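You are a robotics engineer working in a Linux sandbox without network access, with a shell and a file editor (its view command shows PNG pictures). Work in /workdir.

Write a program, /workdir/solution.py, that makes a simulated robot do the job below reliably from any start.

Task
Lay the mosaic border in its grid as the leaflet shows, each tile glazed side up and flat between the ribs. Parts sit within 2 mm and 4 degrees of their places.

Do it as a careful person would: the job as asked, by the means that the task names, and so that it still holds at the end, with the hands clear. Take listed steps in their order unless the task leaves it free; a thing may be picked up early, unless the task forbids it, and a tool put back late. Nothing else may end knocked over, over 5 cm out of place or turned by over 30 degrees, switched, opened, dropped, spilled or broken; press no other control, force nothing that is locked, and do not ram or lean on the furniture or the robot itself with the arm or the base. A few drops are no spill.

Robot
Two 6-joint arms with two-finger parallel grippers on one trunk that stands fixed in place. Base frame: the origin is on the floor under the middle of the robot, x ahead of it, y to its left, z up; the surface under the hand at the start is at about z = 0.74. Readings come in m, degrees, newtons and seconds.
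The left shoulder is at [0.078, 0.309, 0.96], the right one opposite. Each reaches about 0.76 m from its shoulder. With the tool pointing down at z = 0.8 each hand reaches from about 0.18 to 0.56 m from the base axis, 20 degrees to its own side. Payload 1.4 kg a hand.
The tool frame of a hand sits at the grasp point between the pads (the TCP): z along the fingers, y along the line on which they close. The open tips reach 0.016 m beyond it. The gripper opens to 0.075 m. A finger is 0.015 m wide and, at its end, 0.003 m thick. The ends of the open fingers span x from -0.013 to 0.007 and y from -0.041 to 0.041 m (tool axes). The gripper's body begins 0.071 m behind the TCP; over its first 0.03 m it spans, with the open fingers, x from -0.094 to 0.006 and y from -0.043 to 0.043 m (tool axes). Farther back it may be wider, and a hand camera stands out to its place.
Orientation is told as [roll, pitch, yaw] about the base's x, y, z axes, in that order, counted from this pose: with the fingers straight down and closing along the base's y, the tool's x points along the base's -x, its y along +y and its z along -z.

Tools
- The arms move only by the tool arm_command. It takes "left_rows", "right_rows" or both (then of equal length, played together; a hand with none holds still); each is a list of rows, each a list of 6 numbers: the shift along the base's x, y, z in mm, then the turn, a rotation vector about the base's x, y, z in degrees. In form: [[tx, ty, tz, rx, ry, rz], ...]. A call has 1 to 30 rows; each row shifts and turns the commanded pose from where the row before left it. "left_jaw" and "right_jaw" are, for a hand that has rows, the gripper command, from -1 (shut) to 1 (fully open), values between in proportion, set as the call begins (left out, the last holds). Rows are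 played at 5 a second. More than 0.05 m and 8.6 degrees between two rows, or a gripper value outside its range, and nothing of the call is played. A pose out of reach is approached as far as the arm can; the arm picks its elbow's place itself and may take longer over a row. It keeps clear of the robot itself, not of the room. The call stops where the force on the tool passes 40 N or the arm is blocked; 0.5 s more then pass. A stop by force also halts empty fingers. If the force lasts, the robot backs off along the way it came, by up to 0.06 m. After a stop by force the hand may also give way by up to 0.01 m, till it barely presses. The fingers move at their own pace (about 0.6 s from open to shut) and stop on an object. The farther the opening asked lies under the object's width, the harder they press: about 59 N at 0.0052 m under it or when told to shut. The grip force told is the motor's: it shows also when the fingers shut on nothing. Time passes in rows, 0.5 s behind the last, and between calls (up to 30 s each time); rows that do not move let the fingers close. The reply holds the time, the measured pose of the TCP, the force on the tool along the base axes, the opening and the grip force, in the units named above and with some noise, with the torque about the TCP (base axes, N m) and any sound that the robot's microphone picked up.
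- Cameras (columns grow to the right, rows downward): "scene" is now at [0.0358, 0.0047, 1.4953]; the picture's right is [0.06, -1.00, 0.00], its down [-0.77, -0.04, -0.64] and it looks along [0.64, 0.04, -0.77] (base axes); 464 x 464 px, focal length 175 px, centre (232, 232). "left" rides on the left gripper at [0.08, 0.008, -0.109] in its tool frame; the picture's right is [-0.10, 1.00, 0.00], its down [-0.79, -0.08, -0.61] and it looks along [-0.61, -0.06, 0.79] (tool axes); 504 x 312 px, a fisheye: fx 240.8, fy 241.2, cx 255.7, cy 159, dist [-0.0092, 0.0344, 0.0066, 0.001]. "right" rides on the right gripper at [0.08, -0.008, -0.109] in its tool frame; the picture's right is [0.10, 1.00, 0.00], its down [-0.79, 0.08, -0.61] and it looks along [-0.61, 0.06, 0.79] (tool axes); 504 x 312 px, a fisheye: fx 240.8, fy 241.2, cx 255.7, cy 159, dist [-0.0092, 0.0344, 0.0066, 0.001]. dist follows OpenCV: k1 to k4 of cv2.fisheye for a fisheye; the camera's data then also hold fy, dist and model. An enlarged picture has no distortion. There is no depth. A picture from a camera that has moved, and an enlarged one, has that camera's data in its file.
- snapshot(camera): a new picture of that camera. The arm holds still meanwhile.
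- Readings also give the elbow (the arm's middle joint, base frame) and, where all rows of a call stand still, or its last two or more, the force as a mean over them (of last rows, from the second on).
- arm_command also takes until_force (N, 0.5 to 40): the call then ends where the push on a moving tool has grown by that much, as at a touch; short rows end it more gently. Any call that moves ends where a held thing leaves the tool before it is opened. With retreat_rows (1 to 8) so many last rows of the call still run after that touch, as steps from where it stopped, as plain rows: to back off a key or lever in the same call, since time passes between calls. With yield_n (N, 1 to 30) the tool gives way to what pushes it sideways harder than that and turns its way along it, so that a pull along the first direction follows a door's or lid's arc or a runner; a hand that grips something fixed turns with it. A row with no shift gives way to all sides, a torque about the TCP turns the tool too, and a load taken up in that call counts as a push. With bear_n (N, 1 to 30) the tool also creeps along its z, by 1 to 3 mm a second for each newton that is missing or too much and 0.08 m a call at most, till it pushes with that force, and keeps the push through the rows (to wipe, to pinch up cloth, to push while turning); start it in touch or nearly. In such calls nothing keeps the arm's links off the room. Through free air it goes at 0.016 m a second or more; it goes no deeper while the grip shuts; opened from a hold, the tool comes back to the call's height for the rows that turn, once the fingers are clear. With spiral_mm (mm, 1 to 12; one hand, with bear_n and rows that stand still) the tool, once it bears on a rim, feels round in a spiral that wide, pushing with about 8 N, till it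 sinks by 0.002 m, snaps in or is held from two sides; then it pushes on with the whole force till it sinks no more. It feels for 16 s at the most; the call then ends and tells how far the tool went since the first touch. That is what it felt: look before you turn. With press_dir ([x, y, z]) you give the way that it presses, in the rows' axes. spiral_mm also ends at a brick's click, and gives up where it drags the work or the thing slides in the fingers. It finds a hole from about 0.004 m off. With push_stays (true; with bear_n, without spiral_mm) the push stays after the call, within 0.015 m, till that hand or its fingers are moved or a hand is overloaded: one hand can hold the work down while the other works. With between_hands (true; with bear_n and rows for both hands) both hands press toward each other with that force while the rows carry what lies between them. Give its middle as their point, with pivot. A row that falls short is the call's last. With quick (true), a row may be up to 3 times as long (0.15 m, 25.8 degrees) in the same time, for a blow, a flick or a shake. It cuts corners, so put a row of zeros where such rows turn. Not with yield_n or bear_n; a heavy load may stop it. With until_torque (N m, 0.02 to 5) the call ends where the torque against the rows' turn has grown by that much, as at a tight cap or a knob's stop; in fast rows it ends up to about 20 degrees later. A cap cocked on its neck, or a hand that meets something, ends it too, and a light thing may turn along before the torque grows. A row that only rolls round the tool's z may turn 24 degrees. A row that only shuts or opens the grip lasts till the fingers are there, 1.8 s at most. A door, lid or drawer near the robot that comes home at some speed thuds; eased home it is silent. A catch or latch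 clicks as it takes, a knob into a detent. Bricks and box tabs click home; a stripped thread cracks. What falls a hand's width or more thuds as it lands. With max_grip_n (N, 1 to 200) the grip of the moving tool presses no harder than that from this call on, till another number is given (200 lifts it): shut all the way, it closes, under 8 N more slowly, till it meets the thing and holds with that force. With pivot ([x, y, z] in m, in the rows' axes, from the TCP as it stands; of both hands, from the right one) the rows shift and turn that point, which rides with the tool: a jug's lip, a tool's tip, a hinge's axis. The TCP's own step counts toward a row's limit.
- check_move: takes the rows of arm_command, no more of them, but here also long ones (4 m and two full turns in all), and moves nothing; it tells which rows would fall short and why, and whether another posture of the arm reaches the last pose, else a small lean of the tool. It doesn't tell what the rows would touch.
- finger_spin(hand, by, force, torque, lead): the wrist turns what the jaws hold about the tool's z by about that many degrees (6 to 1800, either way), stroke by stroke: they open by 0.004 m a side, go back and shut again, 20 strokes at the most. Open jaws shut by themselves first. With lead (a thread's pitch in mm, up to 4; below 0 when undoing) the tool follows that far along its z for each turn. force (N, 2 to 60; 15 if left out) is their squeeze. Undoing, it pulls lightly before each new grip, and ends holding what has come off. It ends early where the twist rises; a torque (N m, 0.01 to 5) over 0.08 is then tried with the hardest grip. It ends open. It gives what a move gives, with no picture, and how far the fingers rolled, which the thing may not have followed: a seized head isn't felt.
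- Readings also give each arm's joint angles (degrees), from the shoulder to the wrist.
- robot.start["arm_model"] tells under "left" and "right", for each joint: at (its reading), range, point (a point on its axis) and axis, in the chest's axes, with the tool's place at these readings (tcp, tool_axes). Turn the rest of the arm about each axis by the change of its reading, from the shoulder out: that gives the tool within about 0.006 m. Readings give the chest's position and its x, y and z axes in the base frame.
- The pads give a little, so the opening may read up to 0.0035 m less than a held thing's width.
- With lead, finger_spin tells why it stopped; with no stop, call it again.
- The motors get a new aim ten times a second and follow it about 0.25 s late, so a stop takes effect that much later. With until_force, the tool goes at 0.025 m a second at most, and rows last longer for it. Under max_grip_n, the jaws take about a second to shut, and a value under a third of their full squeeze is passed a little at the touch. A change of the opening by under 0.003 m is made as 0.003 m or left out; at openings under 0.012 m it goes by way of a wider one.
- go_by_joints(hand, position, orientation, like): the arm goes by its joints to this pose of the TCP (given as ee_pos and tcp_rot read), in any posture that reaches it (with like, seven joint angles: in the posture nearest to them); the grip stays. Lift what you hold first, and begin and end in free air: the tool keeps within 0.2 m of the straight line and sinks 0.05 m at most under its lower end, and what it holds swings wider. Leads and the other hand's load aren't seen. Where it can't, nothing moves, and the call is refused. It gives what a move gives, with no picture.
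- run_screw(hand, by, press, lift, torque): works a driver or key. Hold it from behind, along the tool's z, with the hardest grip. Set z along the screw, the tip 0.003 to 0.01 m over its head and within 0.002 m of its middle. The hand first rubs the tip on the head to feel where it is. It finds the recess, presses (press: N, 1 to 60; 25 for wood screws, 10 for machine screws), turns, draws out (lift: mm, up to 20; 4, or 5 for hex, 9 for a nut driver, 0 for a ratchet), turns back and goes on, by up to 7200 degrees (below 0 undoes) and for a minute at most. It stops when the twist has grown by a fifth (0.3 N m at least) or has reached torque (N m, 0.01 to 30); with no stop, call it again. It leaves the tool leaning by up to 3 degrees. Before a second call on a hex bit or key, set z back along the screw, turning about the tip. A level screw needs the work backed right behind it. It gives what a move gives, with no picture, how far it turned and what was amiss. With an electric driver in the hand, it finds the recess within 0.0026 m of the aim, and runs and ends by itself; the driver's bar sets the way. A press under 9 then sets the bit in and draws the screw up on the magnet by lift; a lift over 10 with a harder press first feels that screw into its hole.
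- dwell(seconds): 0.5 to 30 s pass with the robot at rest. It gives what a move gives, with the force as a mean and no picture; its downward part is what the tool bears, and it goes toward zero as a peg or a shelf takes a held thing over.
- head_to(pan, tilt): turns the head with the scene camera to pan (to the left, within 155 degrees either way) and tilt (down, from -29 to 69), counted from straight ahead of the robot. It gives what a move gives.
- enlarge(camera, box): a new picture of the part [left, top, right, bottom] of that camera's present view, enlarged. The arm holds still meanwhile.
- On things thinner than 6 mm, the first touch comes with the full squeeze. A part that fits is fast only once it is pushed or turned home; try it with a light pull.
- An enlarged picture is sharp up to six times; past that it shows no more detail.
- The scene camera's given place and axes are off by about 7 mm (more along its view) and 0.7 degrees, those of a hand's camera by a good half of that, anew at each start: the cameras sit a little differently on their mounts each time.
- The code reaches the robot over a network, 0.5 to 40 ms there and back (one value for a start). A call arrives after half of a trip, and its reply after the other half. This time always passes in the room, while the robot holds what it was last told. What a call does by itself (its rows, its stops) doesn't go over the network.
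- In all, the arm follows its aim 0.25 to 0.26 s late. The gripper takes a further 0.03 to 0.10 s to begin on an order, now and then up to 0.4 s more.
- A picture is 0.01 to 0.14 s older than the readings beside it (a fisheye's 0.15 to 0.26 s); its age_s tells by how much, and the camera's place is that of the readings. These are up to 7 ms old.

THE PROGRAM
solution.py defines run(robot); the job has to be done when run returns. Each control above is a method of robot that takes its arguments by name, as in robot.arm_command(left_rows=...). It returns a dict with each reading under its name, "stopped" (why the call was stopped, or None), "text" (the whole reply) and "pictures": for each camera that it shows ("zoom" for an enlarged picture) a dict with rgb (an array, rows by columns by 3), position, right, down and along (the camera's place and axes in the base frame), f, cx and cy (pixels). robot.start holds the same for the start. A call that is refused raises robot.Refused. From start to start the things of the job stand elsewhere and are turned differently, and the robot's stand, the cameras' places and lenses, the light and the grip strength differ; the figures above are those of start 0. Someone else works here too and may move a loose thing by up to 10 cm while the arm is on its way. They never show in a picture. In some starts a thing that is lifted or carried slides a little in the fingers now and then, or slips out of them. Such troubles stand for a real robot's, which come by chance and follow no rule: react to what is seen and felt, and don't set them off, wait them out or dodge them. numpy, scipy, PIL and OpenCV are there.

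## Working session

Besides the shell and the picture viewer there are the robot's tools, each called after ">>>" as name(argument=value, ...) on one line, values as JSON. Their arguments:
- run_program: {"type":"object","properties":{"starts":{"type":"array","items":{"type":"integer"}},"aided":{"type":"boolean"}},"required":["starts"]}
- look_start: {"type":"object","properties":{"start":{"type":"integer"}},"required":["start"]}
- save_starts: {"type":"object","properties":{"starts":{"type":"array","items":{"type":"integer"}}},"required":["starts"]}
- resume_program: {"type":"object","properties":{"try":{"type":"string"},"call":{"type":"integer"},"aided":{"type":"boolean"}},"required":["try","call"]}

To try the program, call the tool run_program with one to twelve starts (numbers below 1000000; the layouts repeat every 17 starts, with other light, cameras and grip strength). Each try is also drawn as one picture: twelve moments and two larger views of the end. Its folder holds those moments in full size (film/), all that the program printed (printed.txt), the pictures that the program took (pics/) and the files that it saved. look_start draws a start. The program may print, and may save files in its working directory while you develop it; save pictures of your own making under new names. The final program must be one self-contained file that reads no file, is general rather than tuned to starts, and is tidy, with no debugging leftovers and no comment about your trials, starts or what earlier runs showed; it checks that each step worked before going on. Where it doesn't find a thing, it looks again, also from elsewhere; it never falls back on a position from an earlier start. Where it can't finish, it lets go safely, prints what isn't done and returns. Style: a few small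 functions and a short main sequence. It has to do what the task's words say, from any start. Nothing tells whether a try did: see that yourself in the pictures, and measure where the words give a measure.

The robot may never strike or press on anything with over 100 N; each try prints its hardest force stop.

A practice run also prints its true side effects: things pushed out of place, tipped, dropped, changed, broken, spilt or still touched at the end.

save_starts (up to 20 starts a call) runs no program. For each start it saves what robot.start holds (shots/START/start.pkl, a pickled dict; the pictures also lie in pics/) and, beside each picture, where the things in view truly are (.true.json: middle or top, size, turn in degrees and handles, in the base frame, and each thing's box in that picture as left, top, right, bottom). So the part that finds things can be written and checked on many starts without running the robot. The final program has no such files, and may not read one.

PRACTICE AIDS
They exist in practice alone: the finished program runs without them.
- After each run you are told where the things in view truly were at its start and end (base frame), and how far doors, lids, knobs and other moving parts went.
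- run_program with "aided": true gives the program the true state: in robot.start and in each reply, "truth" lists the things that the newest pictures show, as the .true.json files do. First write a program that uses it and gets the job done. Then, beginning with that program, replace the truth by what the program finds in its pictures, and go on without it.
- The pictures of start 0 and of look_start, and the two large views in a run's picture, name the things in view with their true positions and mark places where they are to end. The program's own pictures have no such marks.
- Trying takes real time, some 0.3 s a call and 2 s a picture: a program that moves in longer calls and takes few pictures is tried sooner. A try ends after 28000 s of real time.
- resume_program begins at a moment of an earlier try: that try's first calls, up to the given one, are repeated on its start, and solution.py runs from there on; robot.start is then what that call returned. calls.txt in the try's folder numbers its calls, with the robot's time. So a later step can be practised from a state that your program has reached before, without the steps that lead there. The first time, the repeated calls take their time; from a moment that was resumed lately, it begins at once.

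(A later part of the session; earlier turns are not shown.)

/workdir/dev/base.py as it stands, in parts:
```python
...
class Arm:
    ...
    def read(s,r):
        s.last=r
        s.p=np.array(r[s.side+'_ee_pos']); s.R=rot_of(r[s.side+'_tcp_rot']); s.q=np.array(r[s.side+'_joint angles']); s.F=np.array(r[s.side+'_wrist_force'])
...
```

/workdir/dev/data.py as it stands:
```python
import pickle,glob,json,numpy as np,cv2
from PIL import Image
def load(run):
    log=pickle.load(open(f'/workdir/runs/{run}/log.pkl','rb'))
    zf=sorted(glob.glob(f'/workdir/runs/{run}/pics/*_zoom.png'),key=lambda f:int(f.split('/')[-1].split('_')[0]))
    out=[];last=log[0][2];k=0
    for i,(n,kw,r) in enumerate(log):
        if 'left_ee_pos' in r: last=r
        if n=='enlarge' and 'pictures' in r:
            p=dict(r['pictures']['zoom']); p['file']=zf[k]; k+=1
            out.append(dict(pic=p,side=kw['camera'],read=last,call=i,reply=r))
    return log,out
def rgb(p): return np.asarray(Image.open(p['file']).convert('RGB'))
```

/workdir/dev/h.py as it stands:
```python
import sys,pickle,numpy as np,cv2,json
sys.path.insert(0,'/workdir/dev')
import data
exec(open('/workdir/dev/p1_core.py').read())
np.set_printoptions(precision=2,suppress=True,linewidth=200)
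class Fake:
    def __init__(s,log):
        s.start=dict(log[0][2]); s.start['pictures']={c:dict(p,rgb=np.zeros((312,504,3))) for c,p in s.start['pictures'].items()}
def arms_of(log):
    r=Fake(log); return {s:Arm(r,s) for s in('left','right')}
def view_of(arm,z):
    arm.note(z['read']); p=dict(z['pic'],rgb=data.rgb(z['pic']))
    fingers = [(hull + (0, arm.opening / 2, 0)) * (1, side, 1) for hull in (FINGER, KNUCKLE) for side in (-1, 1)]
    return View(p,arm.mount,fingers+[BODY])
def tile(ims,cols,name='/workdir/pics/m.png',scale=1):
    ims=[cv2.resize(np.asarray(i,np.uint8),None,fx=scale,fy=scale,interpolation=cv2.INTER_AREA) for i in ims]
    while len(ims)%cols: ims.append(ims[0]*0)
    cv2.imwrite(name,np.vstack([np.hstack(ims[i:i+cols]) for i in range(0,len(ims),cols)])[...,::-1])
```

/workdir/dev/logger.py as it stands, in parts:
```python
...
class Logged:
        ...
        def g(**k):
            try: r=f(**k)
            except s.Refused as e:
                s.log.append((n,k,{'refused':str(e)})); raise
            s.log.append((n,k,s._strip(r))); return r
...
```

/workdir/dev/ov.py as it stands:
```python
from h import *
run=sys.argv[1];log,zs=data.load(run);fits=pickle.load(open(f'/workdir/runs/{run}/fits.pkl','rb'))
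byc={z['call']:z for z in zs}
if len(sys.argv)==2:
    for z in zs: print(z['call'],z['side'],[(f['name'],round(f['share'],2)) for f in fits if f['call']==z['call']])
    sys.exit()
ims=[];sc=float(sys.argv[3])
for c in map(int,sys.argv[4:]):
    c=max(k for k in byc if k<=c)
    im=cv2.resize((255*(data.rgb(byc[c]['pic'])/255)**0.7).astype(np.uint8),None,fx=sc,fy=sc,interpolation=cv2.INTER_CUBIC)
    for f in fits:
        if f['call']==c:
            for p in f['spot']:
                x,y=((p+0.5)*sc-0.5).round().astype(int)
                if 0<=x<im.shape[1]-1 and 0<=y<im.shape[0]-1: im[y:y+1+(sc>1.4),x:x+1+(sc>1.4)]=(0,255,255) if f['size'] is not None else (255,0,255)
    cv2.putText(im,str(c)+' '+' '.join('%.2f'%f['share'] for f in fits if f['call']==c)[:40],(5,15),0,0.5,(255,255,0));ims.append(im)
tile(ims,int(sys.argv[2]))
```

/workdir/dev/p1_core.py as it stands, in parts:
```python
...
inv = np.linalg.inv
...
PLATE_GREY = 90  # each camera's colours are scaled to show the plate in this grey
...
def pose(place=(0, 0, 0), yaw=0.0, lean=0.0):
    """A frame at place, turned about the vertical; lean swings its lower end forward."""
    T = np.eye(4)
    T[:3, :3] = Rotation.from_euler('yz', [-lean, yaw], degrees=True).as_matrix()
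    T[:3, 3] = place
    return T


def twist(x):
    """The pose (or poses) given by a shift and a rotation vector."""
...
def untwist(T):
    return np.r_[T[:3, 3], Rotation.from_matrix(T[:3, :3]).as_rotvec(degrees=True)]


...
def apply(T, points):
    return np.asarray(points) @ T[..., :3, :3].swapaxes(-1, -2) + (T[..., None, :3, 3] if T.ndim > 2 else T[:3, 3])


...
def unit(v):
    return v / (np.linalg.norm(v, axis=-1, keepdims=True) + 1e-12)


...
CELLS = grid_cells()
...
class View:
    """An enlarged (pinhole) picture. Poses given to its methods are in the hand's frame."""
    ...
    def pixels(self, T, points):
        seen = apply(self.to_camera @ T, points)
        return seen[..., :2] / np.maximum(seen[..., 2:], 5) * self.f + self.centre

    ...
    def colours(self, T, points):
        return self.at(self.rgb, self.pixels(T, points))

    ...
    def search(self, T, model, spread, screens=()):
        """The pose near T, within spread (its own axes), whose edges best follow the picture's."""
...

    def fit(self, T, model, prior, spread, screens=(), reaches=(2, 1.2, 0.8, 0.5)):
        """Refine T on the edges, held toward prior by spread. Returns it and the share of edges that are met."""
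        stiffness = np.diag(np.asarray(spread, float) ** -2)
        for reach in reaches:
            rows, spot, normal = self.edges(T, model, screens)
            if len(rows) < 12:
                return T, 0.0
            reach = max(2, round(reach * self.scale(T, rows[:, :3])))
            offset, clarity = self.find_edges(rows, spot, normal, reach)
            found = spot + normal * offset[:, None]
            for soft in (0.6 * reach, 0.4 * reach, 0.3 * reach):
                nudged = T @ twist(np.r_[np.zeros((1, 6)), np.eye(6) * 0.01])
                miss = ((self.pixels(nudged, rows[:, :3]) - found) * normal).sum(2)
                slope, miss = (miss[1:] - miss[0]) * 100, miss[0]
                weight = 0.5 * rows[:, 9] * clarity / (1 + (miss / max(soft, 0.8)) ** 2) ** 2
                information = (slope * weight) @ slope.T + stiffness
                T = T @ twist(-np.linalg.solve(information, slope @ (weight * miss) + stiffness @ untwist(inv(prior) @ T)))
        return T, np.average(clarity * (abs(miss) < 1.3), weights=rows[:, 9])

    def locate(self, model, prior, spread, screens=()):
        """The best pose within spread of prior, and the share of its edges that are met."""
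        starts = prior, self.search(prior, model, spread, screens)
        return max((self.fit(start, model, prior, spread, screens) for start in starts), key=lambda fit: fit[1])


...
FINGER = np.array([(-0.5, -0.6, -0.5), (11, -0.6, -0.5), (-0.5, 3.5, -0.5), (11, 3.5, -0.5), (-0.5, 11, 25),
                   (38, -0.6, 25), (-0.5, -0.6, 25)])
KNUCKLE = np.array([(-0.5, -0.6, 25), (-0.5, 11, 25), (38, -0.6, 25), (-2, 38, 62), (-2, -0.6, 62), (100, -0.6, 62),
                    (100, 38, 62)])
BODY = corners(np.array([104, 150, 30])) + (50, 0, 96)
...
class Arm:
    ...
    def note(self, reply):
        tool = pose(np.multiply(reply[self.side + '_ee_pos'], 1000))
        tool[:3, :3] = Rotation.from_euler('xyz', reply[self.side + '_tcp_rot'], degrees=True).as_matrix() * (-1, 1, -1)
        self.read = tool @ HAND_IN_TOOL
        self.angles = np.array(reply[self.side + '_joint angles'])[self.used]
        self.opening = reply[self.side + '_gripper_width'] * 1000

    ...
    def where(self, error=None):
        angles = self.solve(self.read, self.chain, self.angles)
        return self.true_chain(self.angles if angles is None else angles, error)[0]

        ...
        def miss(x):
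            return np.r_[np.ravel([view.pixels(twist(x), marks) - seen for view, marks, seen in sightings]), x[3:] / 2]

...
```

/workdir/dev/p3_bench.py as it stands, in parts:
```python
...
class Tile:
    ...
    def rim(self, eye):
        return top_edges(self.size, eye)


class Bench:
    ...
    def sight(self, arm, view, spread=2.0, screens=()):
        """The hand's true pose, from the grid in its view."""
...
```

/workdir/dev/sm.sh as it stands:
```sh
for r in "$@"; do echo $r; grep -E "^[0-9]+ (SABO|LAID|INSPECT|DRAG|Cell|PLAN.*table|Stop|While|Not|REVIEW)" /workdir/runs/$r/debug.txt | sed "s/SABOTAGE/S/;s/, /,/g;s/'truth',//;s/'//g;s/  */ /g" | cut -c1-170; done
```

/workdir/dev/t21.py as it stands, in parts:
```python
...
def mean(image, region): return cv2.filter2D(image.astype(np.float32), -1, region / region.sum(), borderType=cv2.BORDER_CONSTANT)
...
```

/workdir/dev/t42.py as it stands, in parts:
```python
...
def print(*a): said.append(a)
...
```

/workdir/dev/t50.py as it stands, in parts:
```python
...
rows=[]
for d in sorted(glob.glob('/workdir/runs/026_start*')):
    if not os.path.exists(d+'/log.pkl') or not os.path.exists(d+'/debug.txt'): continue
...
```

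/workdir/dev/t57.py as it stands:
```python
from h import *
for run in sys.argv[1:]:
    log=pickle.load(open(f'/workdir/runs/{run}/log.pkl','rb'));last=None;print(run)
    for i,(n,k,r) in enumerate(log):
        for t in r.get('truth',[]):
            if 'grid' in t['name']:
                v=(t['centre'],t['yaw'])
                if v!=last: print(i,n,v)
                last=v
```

```bash
cd /workdir/dev; R=$(cd ../runs; ls -d 027_*); bash sm.sh $R | grep -v "LAID .* (0,0)" | grep -v "PLAN.*table"; python3 t57.py $R; sed -i 's#runs/026_start\*#runs/02[67]_start*#' t50.py; python3 t50.py
```

```text
027_start207
68 INSPECT (square,red) [569.03 -9. 753.73 -0.25 0.03 89.82] [0.74] 0.92 False ([0.587,-0.02,0.754],-87.0,0)
325 Cell 9: stopped in row 6 (right hand): the held thing left the tool; the commanded pose is now the measured one
333 INSPECT (square,green) [ 558.85 -212.41 752.52 -0.56 0.65 -93.04] [0.9] 0.88 False ([0.586,-0.223,0.754],-90.0,0)
365 Cell 9: the tile slid in the fingers
438 Cell 11: a tile is not where it was
446 INSPECT (narrow,red) [ 412.65 -209.02 753.32 0.46 1.07 170.48] [0.97] 0.93 False ([0.441,-0.228,0.754],-97.0,0)
507 Cell 12: stopped in row 6 (right hand): the held thing left the tool; the commanded pose is now the measured one
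515 INSPECT (square,yellow) [ 480.66 -125.51 752.48 -0.36 0.24 -0.91] [0.93] 1.0 False ([0.503,-0.14,0.754],-88.0,0)
027_start208
47 INSPECT (narrow,red) [417.27 -79.64 754.77 -1.44 0.33 45.26] [0.9,0.24] 0.9 False ([0.43,-0.094,0.754],-44.0,0)
61 INSPECT (square,red) [573.62 37.97 757.22 0.82 -0.14 0.1 ] [0.35,0.65] 0.97 False ([0.587,0.02,0.754],-89.0,0)
114 INSPECT (narrow,red) [427.45 442.44 753.9 0.25 -0.38 -4.83] [0.79] 0.95 False ([0.435,0.429,0.754],-94.0,0)
336 Cell 7: the grid is not where it was
027_start209
424 LAID 11 (-1,1) 0.42 0.61 ([0.436,-0.019,0.766],-90.0,6)
436 DRAG [ 3.63 -4.34 -0. ] [ 3.96 -5.15 -1.51] [ 2.97 -5.67 -9.52]
575 LAID 14 (-1,0) 0.45 0.95 ([0.437,-0.147,0.766],-89.0,6)
587 DRAG [ 3.98 -0.36 -0. ] [ 3.83 -1.35 -1.59] [ 3.3 -1.7 -10.75]
027_start210
475 Cell 14: the tile slid in the fingers
027_start211
027_start212
80 Cell 1: a tile is not in its cell
87 INSPECT (square,yellow) [485.38 56.84 765.37 -1.96 2.29 -89.99] [0.81] 1.0 True ([0.488,0.058,0.764],-90.0,0)
90 LAID 0 (1,0) 0.33 0.55 ([0.488,0.058,0.764],-90.0,0)
395 Cell 8: the tile slid in the fingers
511 Cell 11: a tile is not where it was
523 INSPECT (narrow,red) [ 455.6 -380.86 753.37 -0.81 -0.64 -13.61] [0.88] 0.92 False ([0.459,-0.378,0.754],-103.0,0)
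027_start213
300 Cell 9: a tile is not where it was
308 INSPECT (square,green) [ 523.62 -208.81 753.12 -0.41 0.27 -89.34] [0.88] 0.84 False ([0.542,-0.202,0.754],-86.0,0)
027_start214
54 INSPECT (square,yellow) [ 508.37 -248.67 752.48 -0.53 0.21 0.89] [0.71] 0.97 False ([0.505,-0.242,0.754],-89.0,0)
303 Cell 8: the tile slid in the fingers
027_start215
83 INSPECT (square,green) [ 592.92 -189.75 753.08 -0.55 -2.14 -0.01] [0.88,0.37] 0.87 False ([0.589,-0.174,0.754],-91.0,0)
100 INSPECT (narrow,green) [589.08 342.27 754.09 0.04 1.37 0.58] [0.84] 0.81 False ([0.589,0.352,0.754],-90.0,0)
178 LAID 2 (-1,0) 0.42 0.89 ([0.487,0.181,0.766],-91.0,6)
190 DRAG [ 4. 0.05 -0. ] [ 4.39 1.1 -1.68] [ 3.93 1.34 -11.69]
463 LAID 10 (-1,0) 0.55 0.91 ([0.436,0.168,0.766],-90.0,6)
473 DRAG [ 4. 0.05 -0. ] [ 1.91 0.7 -1.31] [ 2.15 1.54 -10.76]
027_start216
027_start207
0 start ([0.46, 0.08, 0.756], -90.0)
027_start208
0 start ([0.464, 0.124, 0.756], -92.0)
212 arm_command ([0.464, 0.125, 0.756], -92.0)
374 arm_command ([0.464, 0.126, 0.756], -92.0)
027_start209
0 start ([0.46, -0.02, 0.756], -90.0)
354 arm_command ([0.46, -0.019, 0.756], -90.0)
436 arm_command ([0.46, -0.02, 0.756], -90.0)
452 arm_command ([0.46, -0.019, 0.756], -90.0)
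588 arm_command ([0.461, -0.019, 0.756], -90.0)
027_start210
0 start ([0.46, 0.03, 0.756], -90.0)
027_start211
0 start ([0.459, -0.015, 0.756], -92.0)
386 arm_command ([0.459, -0.014, 0.756], -92.0)
027_start212
0 start ([0.46, -0.07, 0.756], -90.0)
281 arm_command ([0.46, -0.069, 0.756], -90.0)
027_start213
0 start ([0.46, 0.08, 0.756], -90.0)
585 arm_command ([0.46, 0.081, 0.756], -90.0)
027_start214
0 start ([0.46, -0.02, 0.756], -90.0)
407 arm_command ([0.46, -0.019, 0.756], -90.0)
027_start215
0 start ([0.46, 0.13, 0.756], -90.0)
652 arm_command ([0.461, 0.13, 0.756], -90.0)
027_start216
0 start ([0.46, -0.07, 0.756], -90.0)
52 58 3 landings mean 3.33 max 4 later rms [0.42 0.52 0.6 ]
58 65 58 landings mean 3.17 max 7 later rms [0.74 0.8  0.94]
65 75 84 landings mean 3.5 max 8 later rms [0.78 0.65 0.82]
75 120 67 landings mean 3.25 max 9 later rms [0.68 0.67 0.84]
```

```bash
cd /workdir/dev; cat > t59.py <<'E'
from h import *
import glob,re,os
out=[]
for d in sorted(glob.glob(sys.argv[1])):
    log=pickle.load(open(d+'/log.pkl','rb'))
    L=open(d+'/debug.txt').read().split('\n');land=None
    for i,l in enumerate(L):
        m=re.match(r'(\d+) PLAN (\d+) .* (direct|table) (\w+) \[(.*?)\]',l)
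        if m: lean=round(-float(m[5].split()[4])/5)*5;side=m[4];cell=int(m[2])
        m=re.match(r'(\d+)\s+steer 0 \[(.*)\]',l)
        if m and 'held' in L[i-2]: land=int(m[1]);miss=np.array(m[2].split(),float)
        m=re.match(r'(\d+) LAID (\d+) \((.*?)\)',l)
        if m and land:
            tr=log[land][2]['truth'];g=[t for t in tr if 'grid' in t['name']][0]
            G=pose(np.multiply(g['centre'],1000)*(1,1,0)+(0,0,759),g['yaw']+90)@pose((3.4,0,0));S=G@CELLS[cell][1]
            def rel(tr):
                t=min([t for t in tr if 'tile' in t['name']],key=lambda t:np.linalg.norm(np.multiply(t['centre'],1000)-S[:3,3]))
                return apply(inv(S),np.multiply(t['centre'],1000))
            h=rel(tr);e=rel(log[int(m[1])][2]['truth'])
            out.append((side=='left',lean,m[3]!='0, 0',*h,*(h+miss[:3]),*e,CELLS[cell][0]=='narrow',int(d[-3:])));land=None
out=np.array(out,float)
def show(nm,k):
    if k.any(): print('%-10s'%nm,'%3d'%k.sum(),'rib',int(out[k,2].sum()),'held',out[k,3:6].mean(0),'measured-corrected',out[k,6:9].mean(0),'sd',out[k,6:9].std(0),'end',out[k,9:11].mean(0))
show('all',out[:,0]>-1)
for s in (1,0): show('left' if s else 'right',out[:,0]==s)
for ln in (5,10,15,20,25): show(f'lean{ln}',out[:,1]==ln)
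for n in (0,1): show('narrow' if n else 'square',out[:,11]==n)
for st in np.unique(out[:,12]):
    for s in (1,0): show(f'{st:.0f}'+'RL'[s],(out[:,12]==st)&(out[:,0]==s))
print(out[out[:,2]==1])
E
python3 t59.py '/workdir/runs/02[67]_start*'; awk '$1>=322 && $1<=345' ../runs/027_start208/debug.txt | cut -c1-150;  awk '$1>=68 && $1<=125' ../runs/027_start212/debug.txt | cut -c1-150; python3 ov.py 027_start212 2 0.9 79 80 89 90
```

```text
all        211 rib 5 held [-0.89 -0.01 10.85] measured-corrected [-0.85 -0.02 10.93] sd [0.5  0.47 0.6 ] end [-0.23 -0.03]
left       112 rib 3 held [-0.98  0.08 10.92] measured-corrected [-0.94  0.06 11.07] sd [0.42 0.45 0.39] end [-0.26  0.04]
right       99 rib 2 held [-0.79 -0.1  10.78] measured-corrected [-0.74 -0.1  10.78] sd [0.56 0.47 0.74] end [-0.19 -0.1 ]
lean5       83 rib 2 held [-0.82 -0.01 10.89] measured-corrected [-0.77 -0.01 10.88] sd [0.55 0.41 0.77] end [-0.22 -0.04]
lean10      36 rib 1 held [-1.08  0.02 10.97] measured-corrected [-0.97  0.   11.12] sd [0.33 0.52 0.36] end [-0.28 -0.03]
lean15      27 rib 0 held [-1.04  0.09 10.85] measured-corrected [-1.03  0.08 11.05] sd [0.42 0.38 0.39] end [-0.26  0.1 ]
lean20      22 rib 1 held [-0.66 -0.12 10.91] measured-corrected [-0.7  -0.17 10.77] sd [0.57 0.54 0.59] end [-0.3  -0.07]
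lean25      43 rib 1 held [-0.89 -0.03 10.65] measured-corrected [-0.86 -0.02 10.9 ] sd [0.46 0.5  0.42] end [-0.14 -0.05]
square     206 rib 0 held [-0.88 -0.   10.84] measured-corrected [-0.84 -0.01 10.93] sd [0.5  0.45 0.6 ] end [-0.19 -0.02]
0L          72 rib 1 held [-0.99  0.12 10.9 ] measured-corrected [-0.92  0.1  11.03] sd [0.44 0.47 0.39] end [-0.24  0.02]
0R          55 rib 2 held [-0.78 -0.19 10.76] measured-corrected [-0.75 -0.18 10.72] sd [0.6  0.51 0.88] end [-0.16 -0.12]
1L          40 rib 2 held [-0.97 -0.   10.95] measured-corrected [-1.   -0.02 11.15] sd [0.37 0.42 0.36] end [-0.3   0.08]
1R          44 rib 0 held [-0.81  0.01 10.8 ] measured-corrected [-0.72  0.01 10.84] sd [0.5  0.38 0.51] end [-0.24 -0.07]
[[  1.     5.     1.    -0.9   -0.25  11.    -1.15  -0.64  11.5   -1.9   -0.25   2.     1.   201.  ]
 [  0.    10.     1.    -1.9    0.    11.    -1.11  -0.61  10.98  -1.9    0.     2.     0.   209.  ]
 [  0.    20.     1.    -1.9   -1.5   12.    -1.71  -1.5   11.22  -0.9   -0.5    2.     0.   209.  ]
 [  1.     5.     1.    -1.9    1.    11.    -1.26   0.58  10.9   -1.9    0.     2.     0.   215.  ]
 [  1.    25.     1.    -0.9   -0.25  11.    -0.52   0.11  11.04  -1.9   -0.25   2.     1.   215.  ]]
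324    tile [ 3.52  3.21 -1.85  0.12  0.31  0.17] 0.7 tips 26.4 black
324    steer 20 [ 8.15  1.43 -3.39  0.2   0.2  -0.21]
326    tile [ 0.35  0.47 -1.33  0.27  0.34  0.  ] 0.77 tips 21.9 black
326    steer 20 [-0.05 -1.24  1.05  0.14  0.12  0.  ]
328    tile [-0.48 -0.66 -1.29  0.02 -0.05 -0.69] 0.77 tips 3.1 black
328    steer 0 [-0.95  0.77 -0.08 -0.48 -0.53 -0.56]
329    touch 1.7999999999999545
330    touch 4.199999999999932
331    width 46.8 height -13.7
332    tile [ 0.81  0.27  0.    0.   -0.   -0.45] 0.47 tips -0.0 black
336    held [ 0.7   0.1  -0.51  0.61  0.24  0.46] 0.74 0.21
336    grid [ 1.51 -0.76 -1.71 -0.25 -0.07  0.13] 0.37
336 Cell 7: the grid is not where it was
339    found grid [458.04 134.85 759.45   0.05  -0.36  -2.86] 0.86
342    touch 0.6000000000000227
343    touch -0.1999999999999318
344    touch -0.599999999999909
345    touch 2.0016364390072567
68    held [ 0.16 -0.06  0.16 -0.22  0.31 -0.04] 0.68 0.24
68    grid [0.79 1.43 1.1  0.04 0.16 0.12] 0.87
68    steer 0 [ 0.78  0.24  0.64  0.03  0.1  -0.26]
70    held [ 0.17 -0.1   0.17 -0.14  0.24  0.02] 0.68 0.26
70    grid [ 0.7   1.21  0.85 -0.02  0.13  0.05] 0.88
70    steer 0 [-0.8   0.4  -0.1   0.17  0.03  0.13]
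72    held [ 0.16 -0.13  0.19 -0.3   0.24 -0.13] 0.66 0.27
72    grid [0.95 1.72 0.71 0.01 0.17 0.21] 0.89
72    steer 0 [-0.67  0.22 -0.68 -0.05 -0.01  0.12]
74    held [ 0.1  -0.16  0.25 -0.23  0.26 -0.14] 0.68 0.27
74    grid [0.67 1.46 0.7  0.03 0.17 0.16] 0.86
74    steer 0 [-0.52 -0.33  1.62 -0.25 -0.01 -0.19]
79    grid [ 0.95  0.36  1.76 -0.13  0.19 -0.17] 0.74
80 LAID 0 (0, 0) 0.44 0.5 ('truth', [0.488, 0.058, 0.764], -90.0, 0)
80 Cell 1: a tile is not in its cell
85    glimpse ('square', 'yellow') [495.19  57.58  -0.2 ] 1.28 1.0
87 INSPECT ('square', 'yellow') [485.38  56.84 765.37  -1.96   2.29 -89.99] [0.81] 1.0 True ('truth', [0.488, 0.058, 0.764], -90.0, 0)
87    glimpse ('narrow', 'brown') [499.53 153.57  11.8 ] 0.61 0.0
87    glimpse ('square', 'brown') [583.09  29.27  -0.2 ] 0.41 0.0
87    glimpse ('narrow', 'red') [569.84 241.32  11.8 ] 0.4 0.061224489795918366
89    grid [ 1.15  0.65  2.35 -0.06  0.14  0.04] 0.75
90 LAID 0 (1, 0) 0.33 0.55 ('truth', [0.488, 0.058, 0.764], -90.0, 0)
90 PLAN 0 ('square', 'yellow') table left [481.39  56.84 765.56   0.21 -15.    -0.04] 0.0
95    tile [ 2.22 -0.33 -1.16  0.07  0.01 -0.23] 0.59 tips 26.5 yellow
95    steer 20 [ 0.1  -2.49 -0.35  0.22 -0.11 -0.02]
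97    tile [ 0.08  0.26 -1.33  0.14 -0.06  0.02] 0.56 tips 7.8 yellow
97    steer 0 [ 0.29 -0.3  -1.52 -0.12 -0.13  0.03]
99    tile [-0.78 -5.38  2.54  0.34 -0.03  0.33] 0.53 tips 3.1 yellow
99    steer 0 [-4.52  0.43 -0.73  0.06 -0.27  0.12]
101    tile [ 0.43 -0.4   2.39  0.16 -0.03 -0.01] 0.46 tips 1.7 yellow
101    steer 0 [-2.7   0.17  0.96 -0.06 -0.23 -0.02]
102    width 46.7 height 5.1
105    touch 2.603651423925953
106    touch 2.603394670814737
107    touch 4.803394670814669
107    table -14.4
108 PLAN 0 ('square', 'yellow') direct left [329.9   59.64 740.     0.   -15.     0.  ]
113    tile [ 0.18  4.94 -0.73 -0.05 -0.09 -0.33] 0.64 tips 24.8 yellow
113    steer 20 [ 6.22 -0.29 -1.83  0.01 -0.29 -0.5 ]
115    tile [-0.57  0.47 -0.86 -0.13 -0.07  0.05] 0.7 tips 23.3 yellow
115    steer 20 [-1.24  0.05 -0.26  0.02  0.37  0.25]
117    tile [ 0.61 -0.33 -0.45  0.08 -0.15 -0.2 ] 0.69 tips 0.6 yellow
117    steer 0 [ 0.2  -1.02  2.41 -0.15 -0.31 -0.37]
119    tile [ 0.48 -0.22 -0.59  0.2  -0.16 -0.19] 0.7 tips 3.7 yellow
119    steer 0 [ 0.97  0.95 -0.7   0.13  0.05 -0.09]
120    touch 1.0092148669515382
121    touch 3.408908162347643
122    width 47.0 height -21.5
123    tile [ 0.25  1.25  0.    0.   -0.    0.03] 0.38 tips -0.0 yellow
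```

View /workdir/pics/m.png

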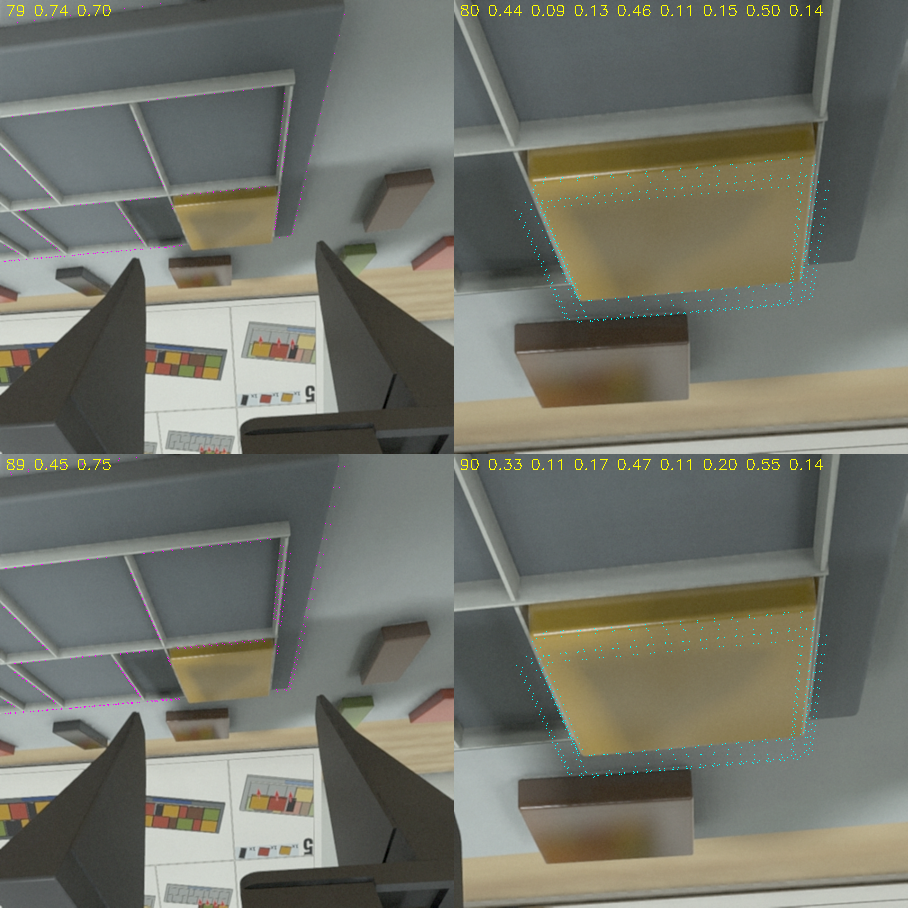

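```bash
cd /workdir/dev; cat > t60.py <<'E'
from h import *
import glob
from collections import defaultdict
acc=defaultdict(list)
for d in sorted(glob.glob('/workdir/runs/02[567]_start*')):
    log=pickle.load(open(d+'/log.pkl','rb'));prev=None;pr=log[0][2]
    for i,(n,k,r) in enumerate(log):
        if n!='arm_command' or 'truth' not in r: continue
        P=np.array([t['centre'] for t in r['truth'] if 'grid' in t['name'] or ('tile' in t['name'] and t['centre'][2]==0.764 and t['tilt']==0)]).reshape(-1,3)*1000
        s=list(k)[0].split('_')[0];rows=np.array(k[s+'_rows']);dw=(r[s+'_gripper_width']-pr[s+'_gripper_width'])*1000
        typ='release'+s[0]+('N' if pr[s+'_gripper_width']<.03 else 'S') if not rows.any() and pr[s+'_grip_force']>20 and 3<dw<7 else 'jaw' if not rows.any() else 'touch' if np.abs(rows.sum(0)[:2]).sum()==0 and rows.sum(0)[2]<0 else 'move'
        if prev is not None and len(P) and len(prev):
            D=P[:,None]-prev[None];j=np.linalg.norm(D,axis=2).argmin(1);D=D[np.arange(len(P)),j];D=D[np.linalg.norm(D,axis=1)<4]
            if len(D): acc[typ].append(D.mean(0))
        prev=P;pr=r
for t,a in sorted(acc.items()): a=np.array(a);print(t,len(a),'sum per run',a.sum(0)/20,'mean',(a.mean(0)*1000).round(0),'rms',np.sqrt((a**2).mean(0)),'max',abs(a).max(0))
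E
python3 t60.py; cat > t61.py <<'E'
from h import *
run=sys.argv[1];log,zs=data.load(run);fits=pickle.load(open(f'/workdir/runs/{run}/fits.pkl','rb'));byc={z['call']:z for z in zs};ims=[]
for c in map(int,sys.argv[2:]):
    im=cv2.resize(data.rgb(byc[c]['pic']).astype(np.uint8),None,fx=2,fy=2,interpolation=cv2.INTER_CUBIC)
    f=[f for f in fits if f['call']==c][0];print(c,untwist(inv(f['start'])@f['T']),f['share'])
    for p in f['spot']: cv2.circle(im,tuple(((p+.5)*2-.5).round().astype(int).tolist()),1,(0,255,255),-1)
    ims.append(im[220:760,100:900])
tile(ims,1)
E
python3 t61.py 027_start212 80 90
```

```text
jaw 1501 sum per run [-0.01 -0.01  0.  ] mean [-0. -0.  0.] rms [0.07 0.01 0.  ] max [2.5 0.2 0. ]
move 6223 sum per run [0.06 0.01 0.  ] mean [0. 0. 0.] rms [0.01 0.01 0.  ] max [0.33 0.33 0.  ]
releaselN 56 sum per run [0.03 0.11 0.  ] mean [ 9. 41.  0.] rms [0.05 0.22 0.  ] max [0.25 1.25 0.  ]
releaselS 100 sum per run [0.03 0.07 0.  ] mean [ 6. 15.  0.] rms [0.04 0.09 0.  ] max [0.33 0.5  0.  ]
releaserN 65 sum per run [-0.02  0.18  0.  ] mean [-7. 55.  0.] rms [0.03 0.17 0.  ] max [0.17 0.82 0.  ]
releaserS 82 sum per run [0.01 0.05 0.  ] mean [ 2. 12.  0.] rms [0.03 0.12 0.  ] max [0.2 0.8 0. ]
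touch 1201 sum per run [0.1  0.01 0.  ] mean [2. 0. 0.] rms [0.02 0.01 0.  ] max [0.5  0.15 0.  ]
80 [ 0.09  0.34 -0.12  0.2   0.55 -0.21] 0.43749999999999994
90 [-0.03  0.19 -0.01  0.55  0.04 -0.4 ] 0.328125
```

View /workdir/pics/m.png

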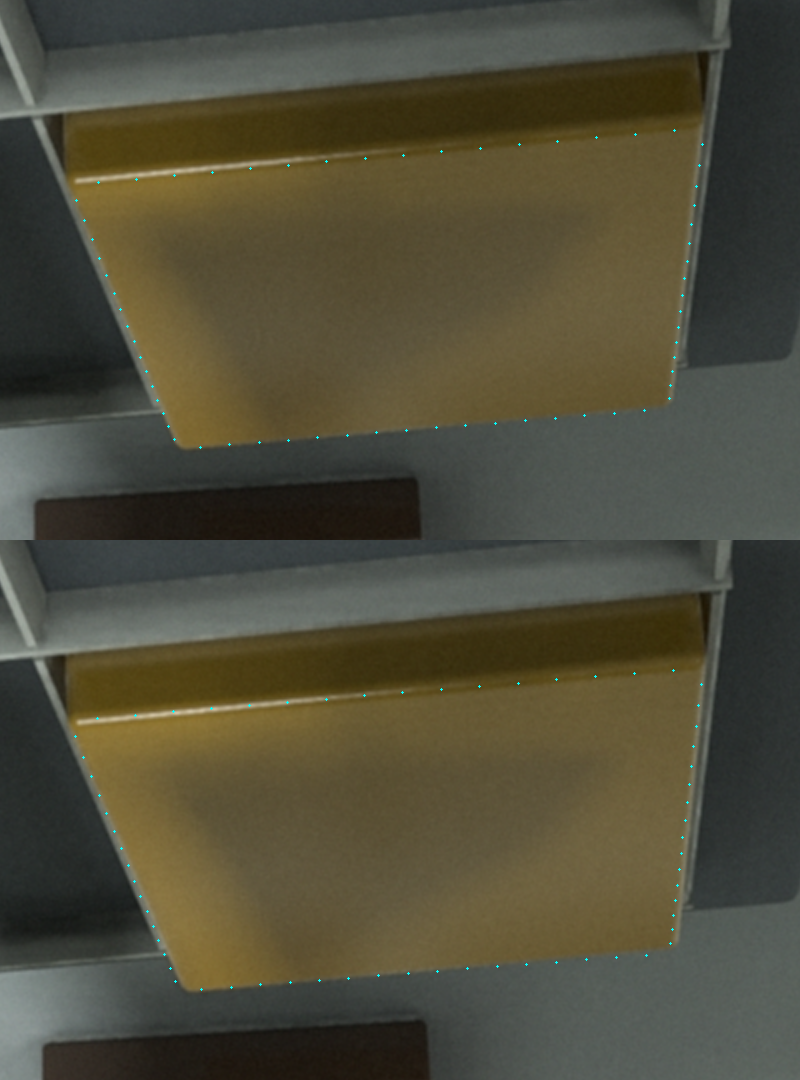

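```bash
cd /workdir/dev; cat ../runs/02[67]_start*/debug.txt | grep -E "^[0-9]+    grid" | awk '{printf "%.1f\n", int($NF*10)/10}' | sort | uniq -c; cat ../runs/02[67]_start*/debug.txt | grep -E "^[0-9]+    held" | awk '{printf "%.1f\n", int($(NF-1)*10)/10}' | sort | uniq -c;cat ../runs/02[67]_start*/debug.txt | grep -E "^[0-9]+    tile" | sed 's/.*\] //' | awk '{printf "%.2f\n", int($1*20)/20}' | sort | uniq -c; awk '$1>=355 && $1<=378' ../runs/027_start208/debug.txt | grep -E "grid" | cut -c1-150; python3 ov.py 027_start208 2 1.0 336 367
```

```text
      1 0.3
      9 0.5
    161 0.6
    587 0.7
    409 0.8
     77 0.9
      3 0.4
     43 0.5
    384 0.6
    427 0.7
     91 0.8
      6 0.9
      1 0.00
      2 0.05
      1 0.20
      2 0.35
     19 0.40
     35 0.45
     80 0.50
    159 0.55
    185 0.60
    174 0.65
    167 0.70
     96 0.75
     47 0.80
     17 0.85
      5 0.90
365    grid [ 3.3   1.84 -0.77  0.34  0.23  0.07] 0.87
367    grid [ 3.57  2.01 -0.75  0.38  0.3   0.02] 0.89
369    grid [ 2.98  2.05 -0.95  0.4   0.3  -0.03] 0.85
371    grid [ 3.19  1.79 -0.79  0.39  0.28 -0.04] 0.84
373    grid [ 3.22  2.04 -0.85  0.41  0.27 -0.04] 0.88
378    grid [ 2.71  0.25 -0.58  0.35  0.27 -0.32] 0.75
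```

View /workdir/pics/m.png

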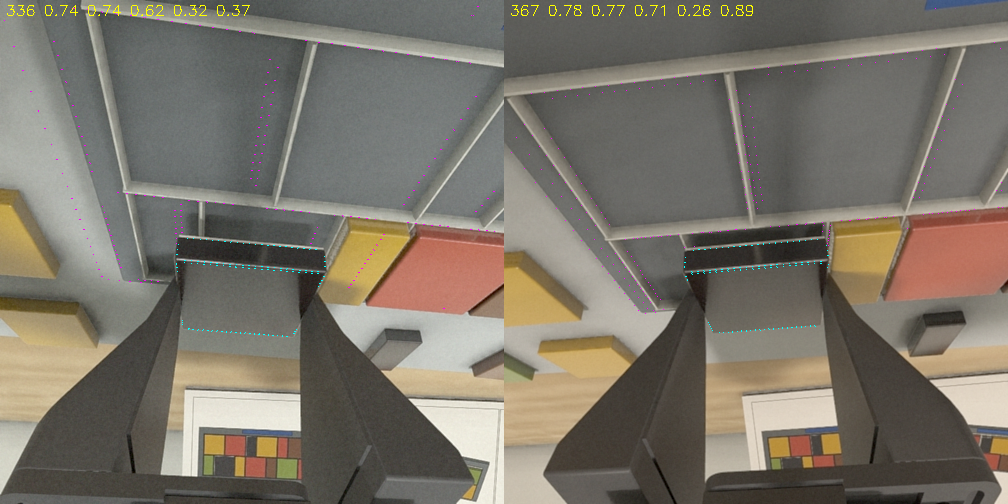

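```bash
cd /workdir/dev; cat data.py; python3 - <<'E'
def sub(f,a,b):
    s=open(f).read();assert s.count(a)==1,(f,a,s.count(a));open(f,'w').write(s.replace(a,b))
f='p1_core.py'
sub(f,'''reaches=(2, 1.2, 0.8, 0.5)):
        """Refine T on the edges, held toward prior by spread. Returns it and the share of edges that are met."""''','''reaches=(2, 1.2, 0.8, 0.5), within=1.3):
        """Refine T on the edges, held toward prior by spread. Returns it and the share of edges met within so many pixels."""''')
sub(f,"(abs(miss) < 1.3)","(abs(miss) < within)")
E
cat > off.py <<'E'
from h import *
import glob,re
DEBUG=0
for p in('p2_find','p3_bench'): exec(open(p+'.py').read())
def views(run):
    """yields call, side, view, fits"""
    log,zs=data.load(run);fits=pickle.load(open(f'/workdir/runs/{run}/fits.pkl','rb'));gains={};A=arms_of(log)
    by={}
    for f in fits: by.setdefault(f['call'],[]).append(f)
    for z in zs:
        fs=by.get(z['call'])
        if not fs: continue
        a=A[z['side']];a.note(z['read'])
        def make(g=None,a=a,z=z,fs=fs,op=a.opening):
            fingers=[(hull+(0,op/2,0))*(1,s,1) for hull in (FINGER,KNUCKLE) for s in(-1,1)]
            return View(dict(z['pic'],rgb=data.rgb(z['pic'])),inv(fs[0]['to_camera']),fingers+[BODY],gains.get(z['side'],1))
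        if z['side'] not in gains:
            f=max(fs,key=lambda f:f['share'])
            if f['share']>.55: gains[z['side']]=PLATE_GREY/np.median(make().colours(f['T'],[c[:3,3]*(1,1,0) for _,c in CELLS]),0)
            continue
        yield z['call'],z['side'],make,fs
E
cat > t62.py <<'E'
from off import *
out=[]
for d in sorted(glob.glob('/workdir/runs/02[2-7]_start*')):
    run=d.split('/')[-1]
    try: txt=open(d+'/debug.txt').read()
    except: continue
    for call,side,make,fs in views(run):
        if fs[0]['name']!='rim' or len(fs)!=9: continue
        m=re.search(rf"^{call} LAID (\d+) .*\[(.*)\], (\S+), (\S+)\)",txt,re.M)
        if not m: continue
        z=float(m[2].split(',')[2]);v=make();t=Tile(('narrow' if fs[0]['size'][1]<30 else 'square',''),None)
        sh=[[v.fit(f['prior'],t.rim,f['prior'],f['spread'],reaches=(1.5,1,.7,.5),within=w)[1] for f in fs] for w in (1.3,2,2.6)]
        out.append((run,call,z,float(m[4]),np.array(sh)))
pickle.dump(out,open('/tmp/rim.pkl','wb'))
E
cat > t63.py <<'E'
from off import *
rng=np.random.default_rng(0);res=[]
for d in sorted(glob.glob('/workdir/runs/02[67]_start*')):
    run=d.split('/')[-1];vs=[v for v in views(run) if v[3][-1]['name']=='grid_edges' and v[0]>45]
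    for call,side,make,fs in vs[::7]:
        g=[f for f in fs if f['name']=='grid_edges'];f=max(g,key=lambda f:f['share']);v=make();row=[len(fs)>2,f['share']]
        for off in (0,5,9):
            e=np.r_[unit(rng.normal(size=3)*(1,1,.6))*off,rng.normal(size=3)*.25];prior=f['T']@twist(e)
            for sp in (2,3,4.5):
                T,s=v.locate(grid_edges,prior,sp*np.array([1,1,1,.2,.2,.2]),f['screens'])
                row+=[np.linalg.norm((inv(T)-inv(f['T']))[:3,3]),s]
        res.append(row)
pickle.dump(np.array(res),open('/tmp/sight.pkl','wb'))
E
(timeout 560 python3 t62.py & timeout 560 python3 t63.py; wait); ls -la /tmp/rim.pkl /tmp/sight.pkl
```

```text
import pickle,glob,json,numpy as np,cv2
from PIL import Image
def load(run):
    log=pickle.load(open(f'/workdir/runs/{run}/log.pkl','rb'))
    zf=sorted(glob.glob(f'/workdir/runs/{run}/pics/*_zoom.png'),key=lambda f:int(f.split('/')[-1].split('_')[0]))
    out=[];last=log[0][2];k=0
    for i,(n,kw,r) in enumerate(log):
        if 'left_ee_pos' in r: last=r
        if n=='enlarge' and 'pictures' in r:
            p=dict(r['pictures']['zoom']); p['file']=zf[k]; k+=1
            out.append(dict(pic=p,side=kw['camera'],read=last,call=i,reply=r))
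    return log,out
def rgb(p): return np.asarray(Image.open(p['file']).convert('RGB'))
-rw-r--r-- 1 agent agent 98716 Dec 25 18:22 /tmp/rim.pkl
-rw-r--r-- 1 agent agent 27673 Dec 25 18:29 /tmp/sight.pkl
```

```bash
cd /workdir/dev; python3 - <<'E'
from h import *
R=pickle.load(open('/tmp/sight.pkl','rb'));print(len(R))
for lay in (1,0):
    r=R[R[:,0]==lay];X=r[:,2:].reshape(len(r),3,3,2)
    for i,off in enumerate((0,5,9)):
        print('lay' if lay else 'graze',len(r),off,[f'sp{sp}: bad {(X[:,i,j,0]>1.2).sum()} (passing {((X[:,i,j,0]>1.2)&(X[:,i,j,1]>.4)).sum()}; >.55 {((X[:,i,j,0]>1.2)&(X[:,i,j,1]>.55)).sum()}) med {np.median(X[:,i,j,0]):.2f}' for j,sp in enumerate((2,3,4.5))])
O=pickle.load(open('/tmp/rim.pkl','rb'))
flat=np.array([o[2]<.7645 and o[3]<2 for o in O]);S=np.array([o[4] for o in O]);print(len(O),flat.sum())
for i,w in enumerate((1.3,2,2.6)):
    f=S[:,i,0];o=S[:,i,1:].max(1)
    print(w,'FLAT: share pct',np.percentile(f[flat],[0,.5,1,2,5,50]),'margin pct',np.percentile((f-o)[flat],[0,.5,1,2,5,50]))
    print('   other',[(round(a,2),round(b,2)) for a,b in zip(f[~flat].tolist(),o[~flat].tolist())])
for k in np.where(flat)[0][np.argsort(S[flat,1,0])[:10]]: print(O[k][:4],S[k,:,0],S[k,:,1:].max(1))
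print([O[k][:4] for k in np.where(~flat)[0]])
E
```

```text
172
lay 145 0 ['sp2: bad 4 (passing 4; >.55 4) med 0.08', 'sp3: bad 3 (passing 3; >.55 3) med 0.07', 'sp4.5: bad 3 (passing 3; >.55 3) med 0.07']
lay 145 5 ['sp2: bad 7 (passing 7; >.55 5) med 0.10', 'sp3: bad 7 (passing 7; >.55 6) med 0.07', 'sp4.5: bad 9 (passing 9; >.55 8) med 0.08']
lay 145 9 ['sp2: bad 31 (passing 25; >.55 15) med 0.16', 'sp3: bad 13 (passing 11; >.55 11) med 0.09', 'sp4.5: bad 9 (passing 9; >.55 7) med 0.08']
graze 27 0 ['sp2: bad 0 (passing 0; >.55 0) med 0.06', 'sp3: bad 0 (passing 0; >.55 0) med 0.04', 'sp4.5: bad 0 (passing 0; >.55 0) med 0.04']
graze 27 5 ['sp2: bad 1 (passing 1; >.55 1) med 0.09', 'sp3: bad 0 (passing 0; >.55 0) med 0.06', 'sp4.5: bad 0 (passing 0; >.55 0) med 0.04']
graze 27 9 ['sp2: bad 6 (passing 6; >.55 4) med 0.12', 'sp3: bad 4 (passing 4; >.55 4) med 0.05', 'sp4.5: bad 2 (passing 2; >.55 2) med 0.04']
356 345
1.3 FLAT: share pct [0.   0.34 0.47 0.6  0.68 0.88] margin pct [-0.45 -0.11 -0.05 -0.02  0.08  0.35]
   other [(0.44, 0.91), (0.44, 0.87), (0.47, 0.72), (0.14, 0.96), (0.49, 0.89), (0.53, 0.9), (0.18, 0.75), (0.42, 0.61), (0.45, 0.95), (0.42, 0.89), (0.55, 0.91)]
2 FLAT: share pct [0.   0.35 0.5  0.6  0.69 0.89] margin pct [-0.46 -0.12 -0.07 -0.01  0.07  0.34]
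   other [(0.44, 0.91), (0.45, 0.87), (0.47, 0.81), (0.16, 0.96), (0.49, 0.89), (0.53, 0.9), (0.19, 0.76), (0.42, 0.61), (0.45, 0.95), (0.44, 0.9), (0.56, 0.92)]
2.6 FLAT: share pct [0.   0.36 0.53 0.62 0.7  0.89] margin pct [-0.46 -0.12 -0.07 -0.01  0.07  0.34]
   other [(0.44, 0.91), (0.45, 0.87), (0.48, 0.81), (0.16, 0.96), (0.49, 0.9), (0.53, 0.92), (0.19, 0.76), (0.42, 0.61), (0.45, 0.96), (0.44, 0.9), (0.56, 0.93)]
('025_start202', 668, 0.764, 0.0) [0. 0. 0.] [0.45 0.46 0.46]
('027_start212', 90, 0.764, 0.0) [0.33 0.34 0.37] [0.55 0.56 0.58]
('025_start200', 408, 0.764, 0.0) [0.34 0.35 0.35] [0.27 0.27 0.27]
('027_start212', 80, 0.764, 0.0) [0.44 0.46 0.49] [0.5 0.5 0.5]
('027_start208', 765, 0.764, 0.0) [0.55 0.55 0.57] [0.44 0.45 0.45]
('023_start7', 314, 0.764, 0.0) [0.51 0.57 0.62] [0.55 0.56 0.56]
('025_start201', 612, 0.764, 0.0) [0.57 0.57 0.57] [0.6 0.6 0.6]
('027_start209', 175, 0.764, 0.0) [0.61 0.61 0.61] [0.5  0.51 0.51]
('022_start7', 178, 0.764, 0.0) [0.64 0.64 0.64] [0.48 0.49 0.49]
('023_start4', 622, 0.764, 0.0) [0.66 0.67 0.67] [0.47 0.49 0.49]
[('022_start4', 138, 0.766, 6.0), ('023_start4', 132, 0.766, 6.0), ('023_start4', 245, 0.766, 6.0), ('023_start7', 707, 0.766, 6.0), ('023_start7', 784, 0.766, 6.0), ('026_start201', 182, 0.766, 6.0), ('026_start206', 174, 0.766, 6.0), ('027_start209', 424, 0.766, 6.0), ('027_start209', 575, 0.766, 6.0), ('027_start215', 178, 0.766, 6.0), ('027_start215', 463, 0.766, 6.0)]
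```

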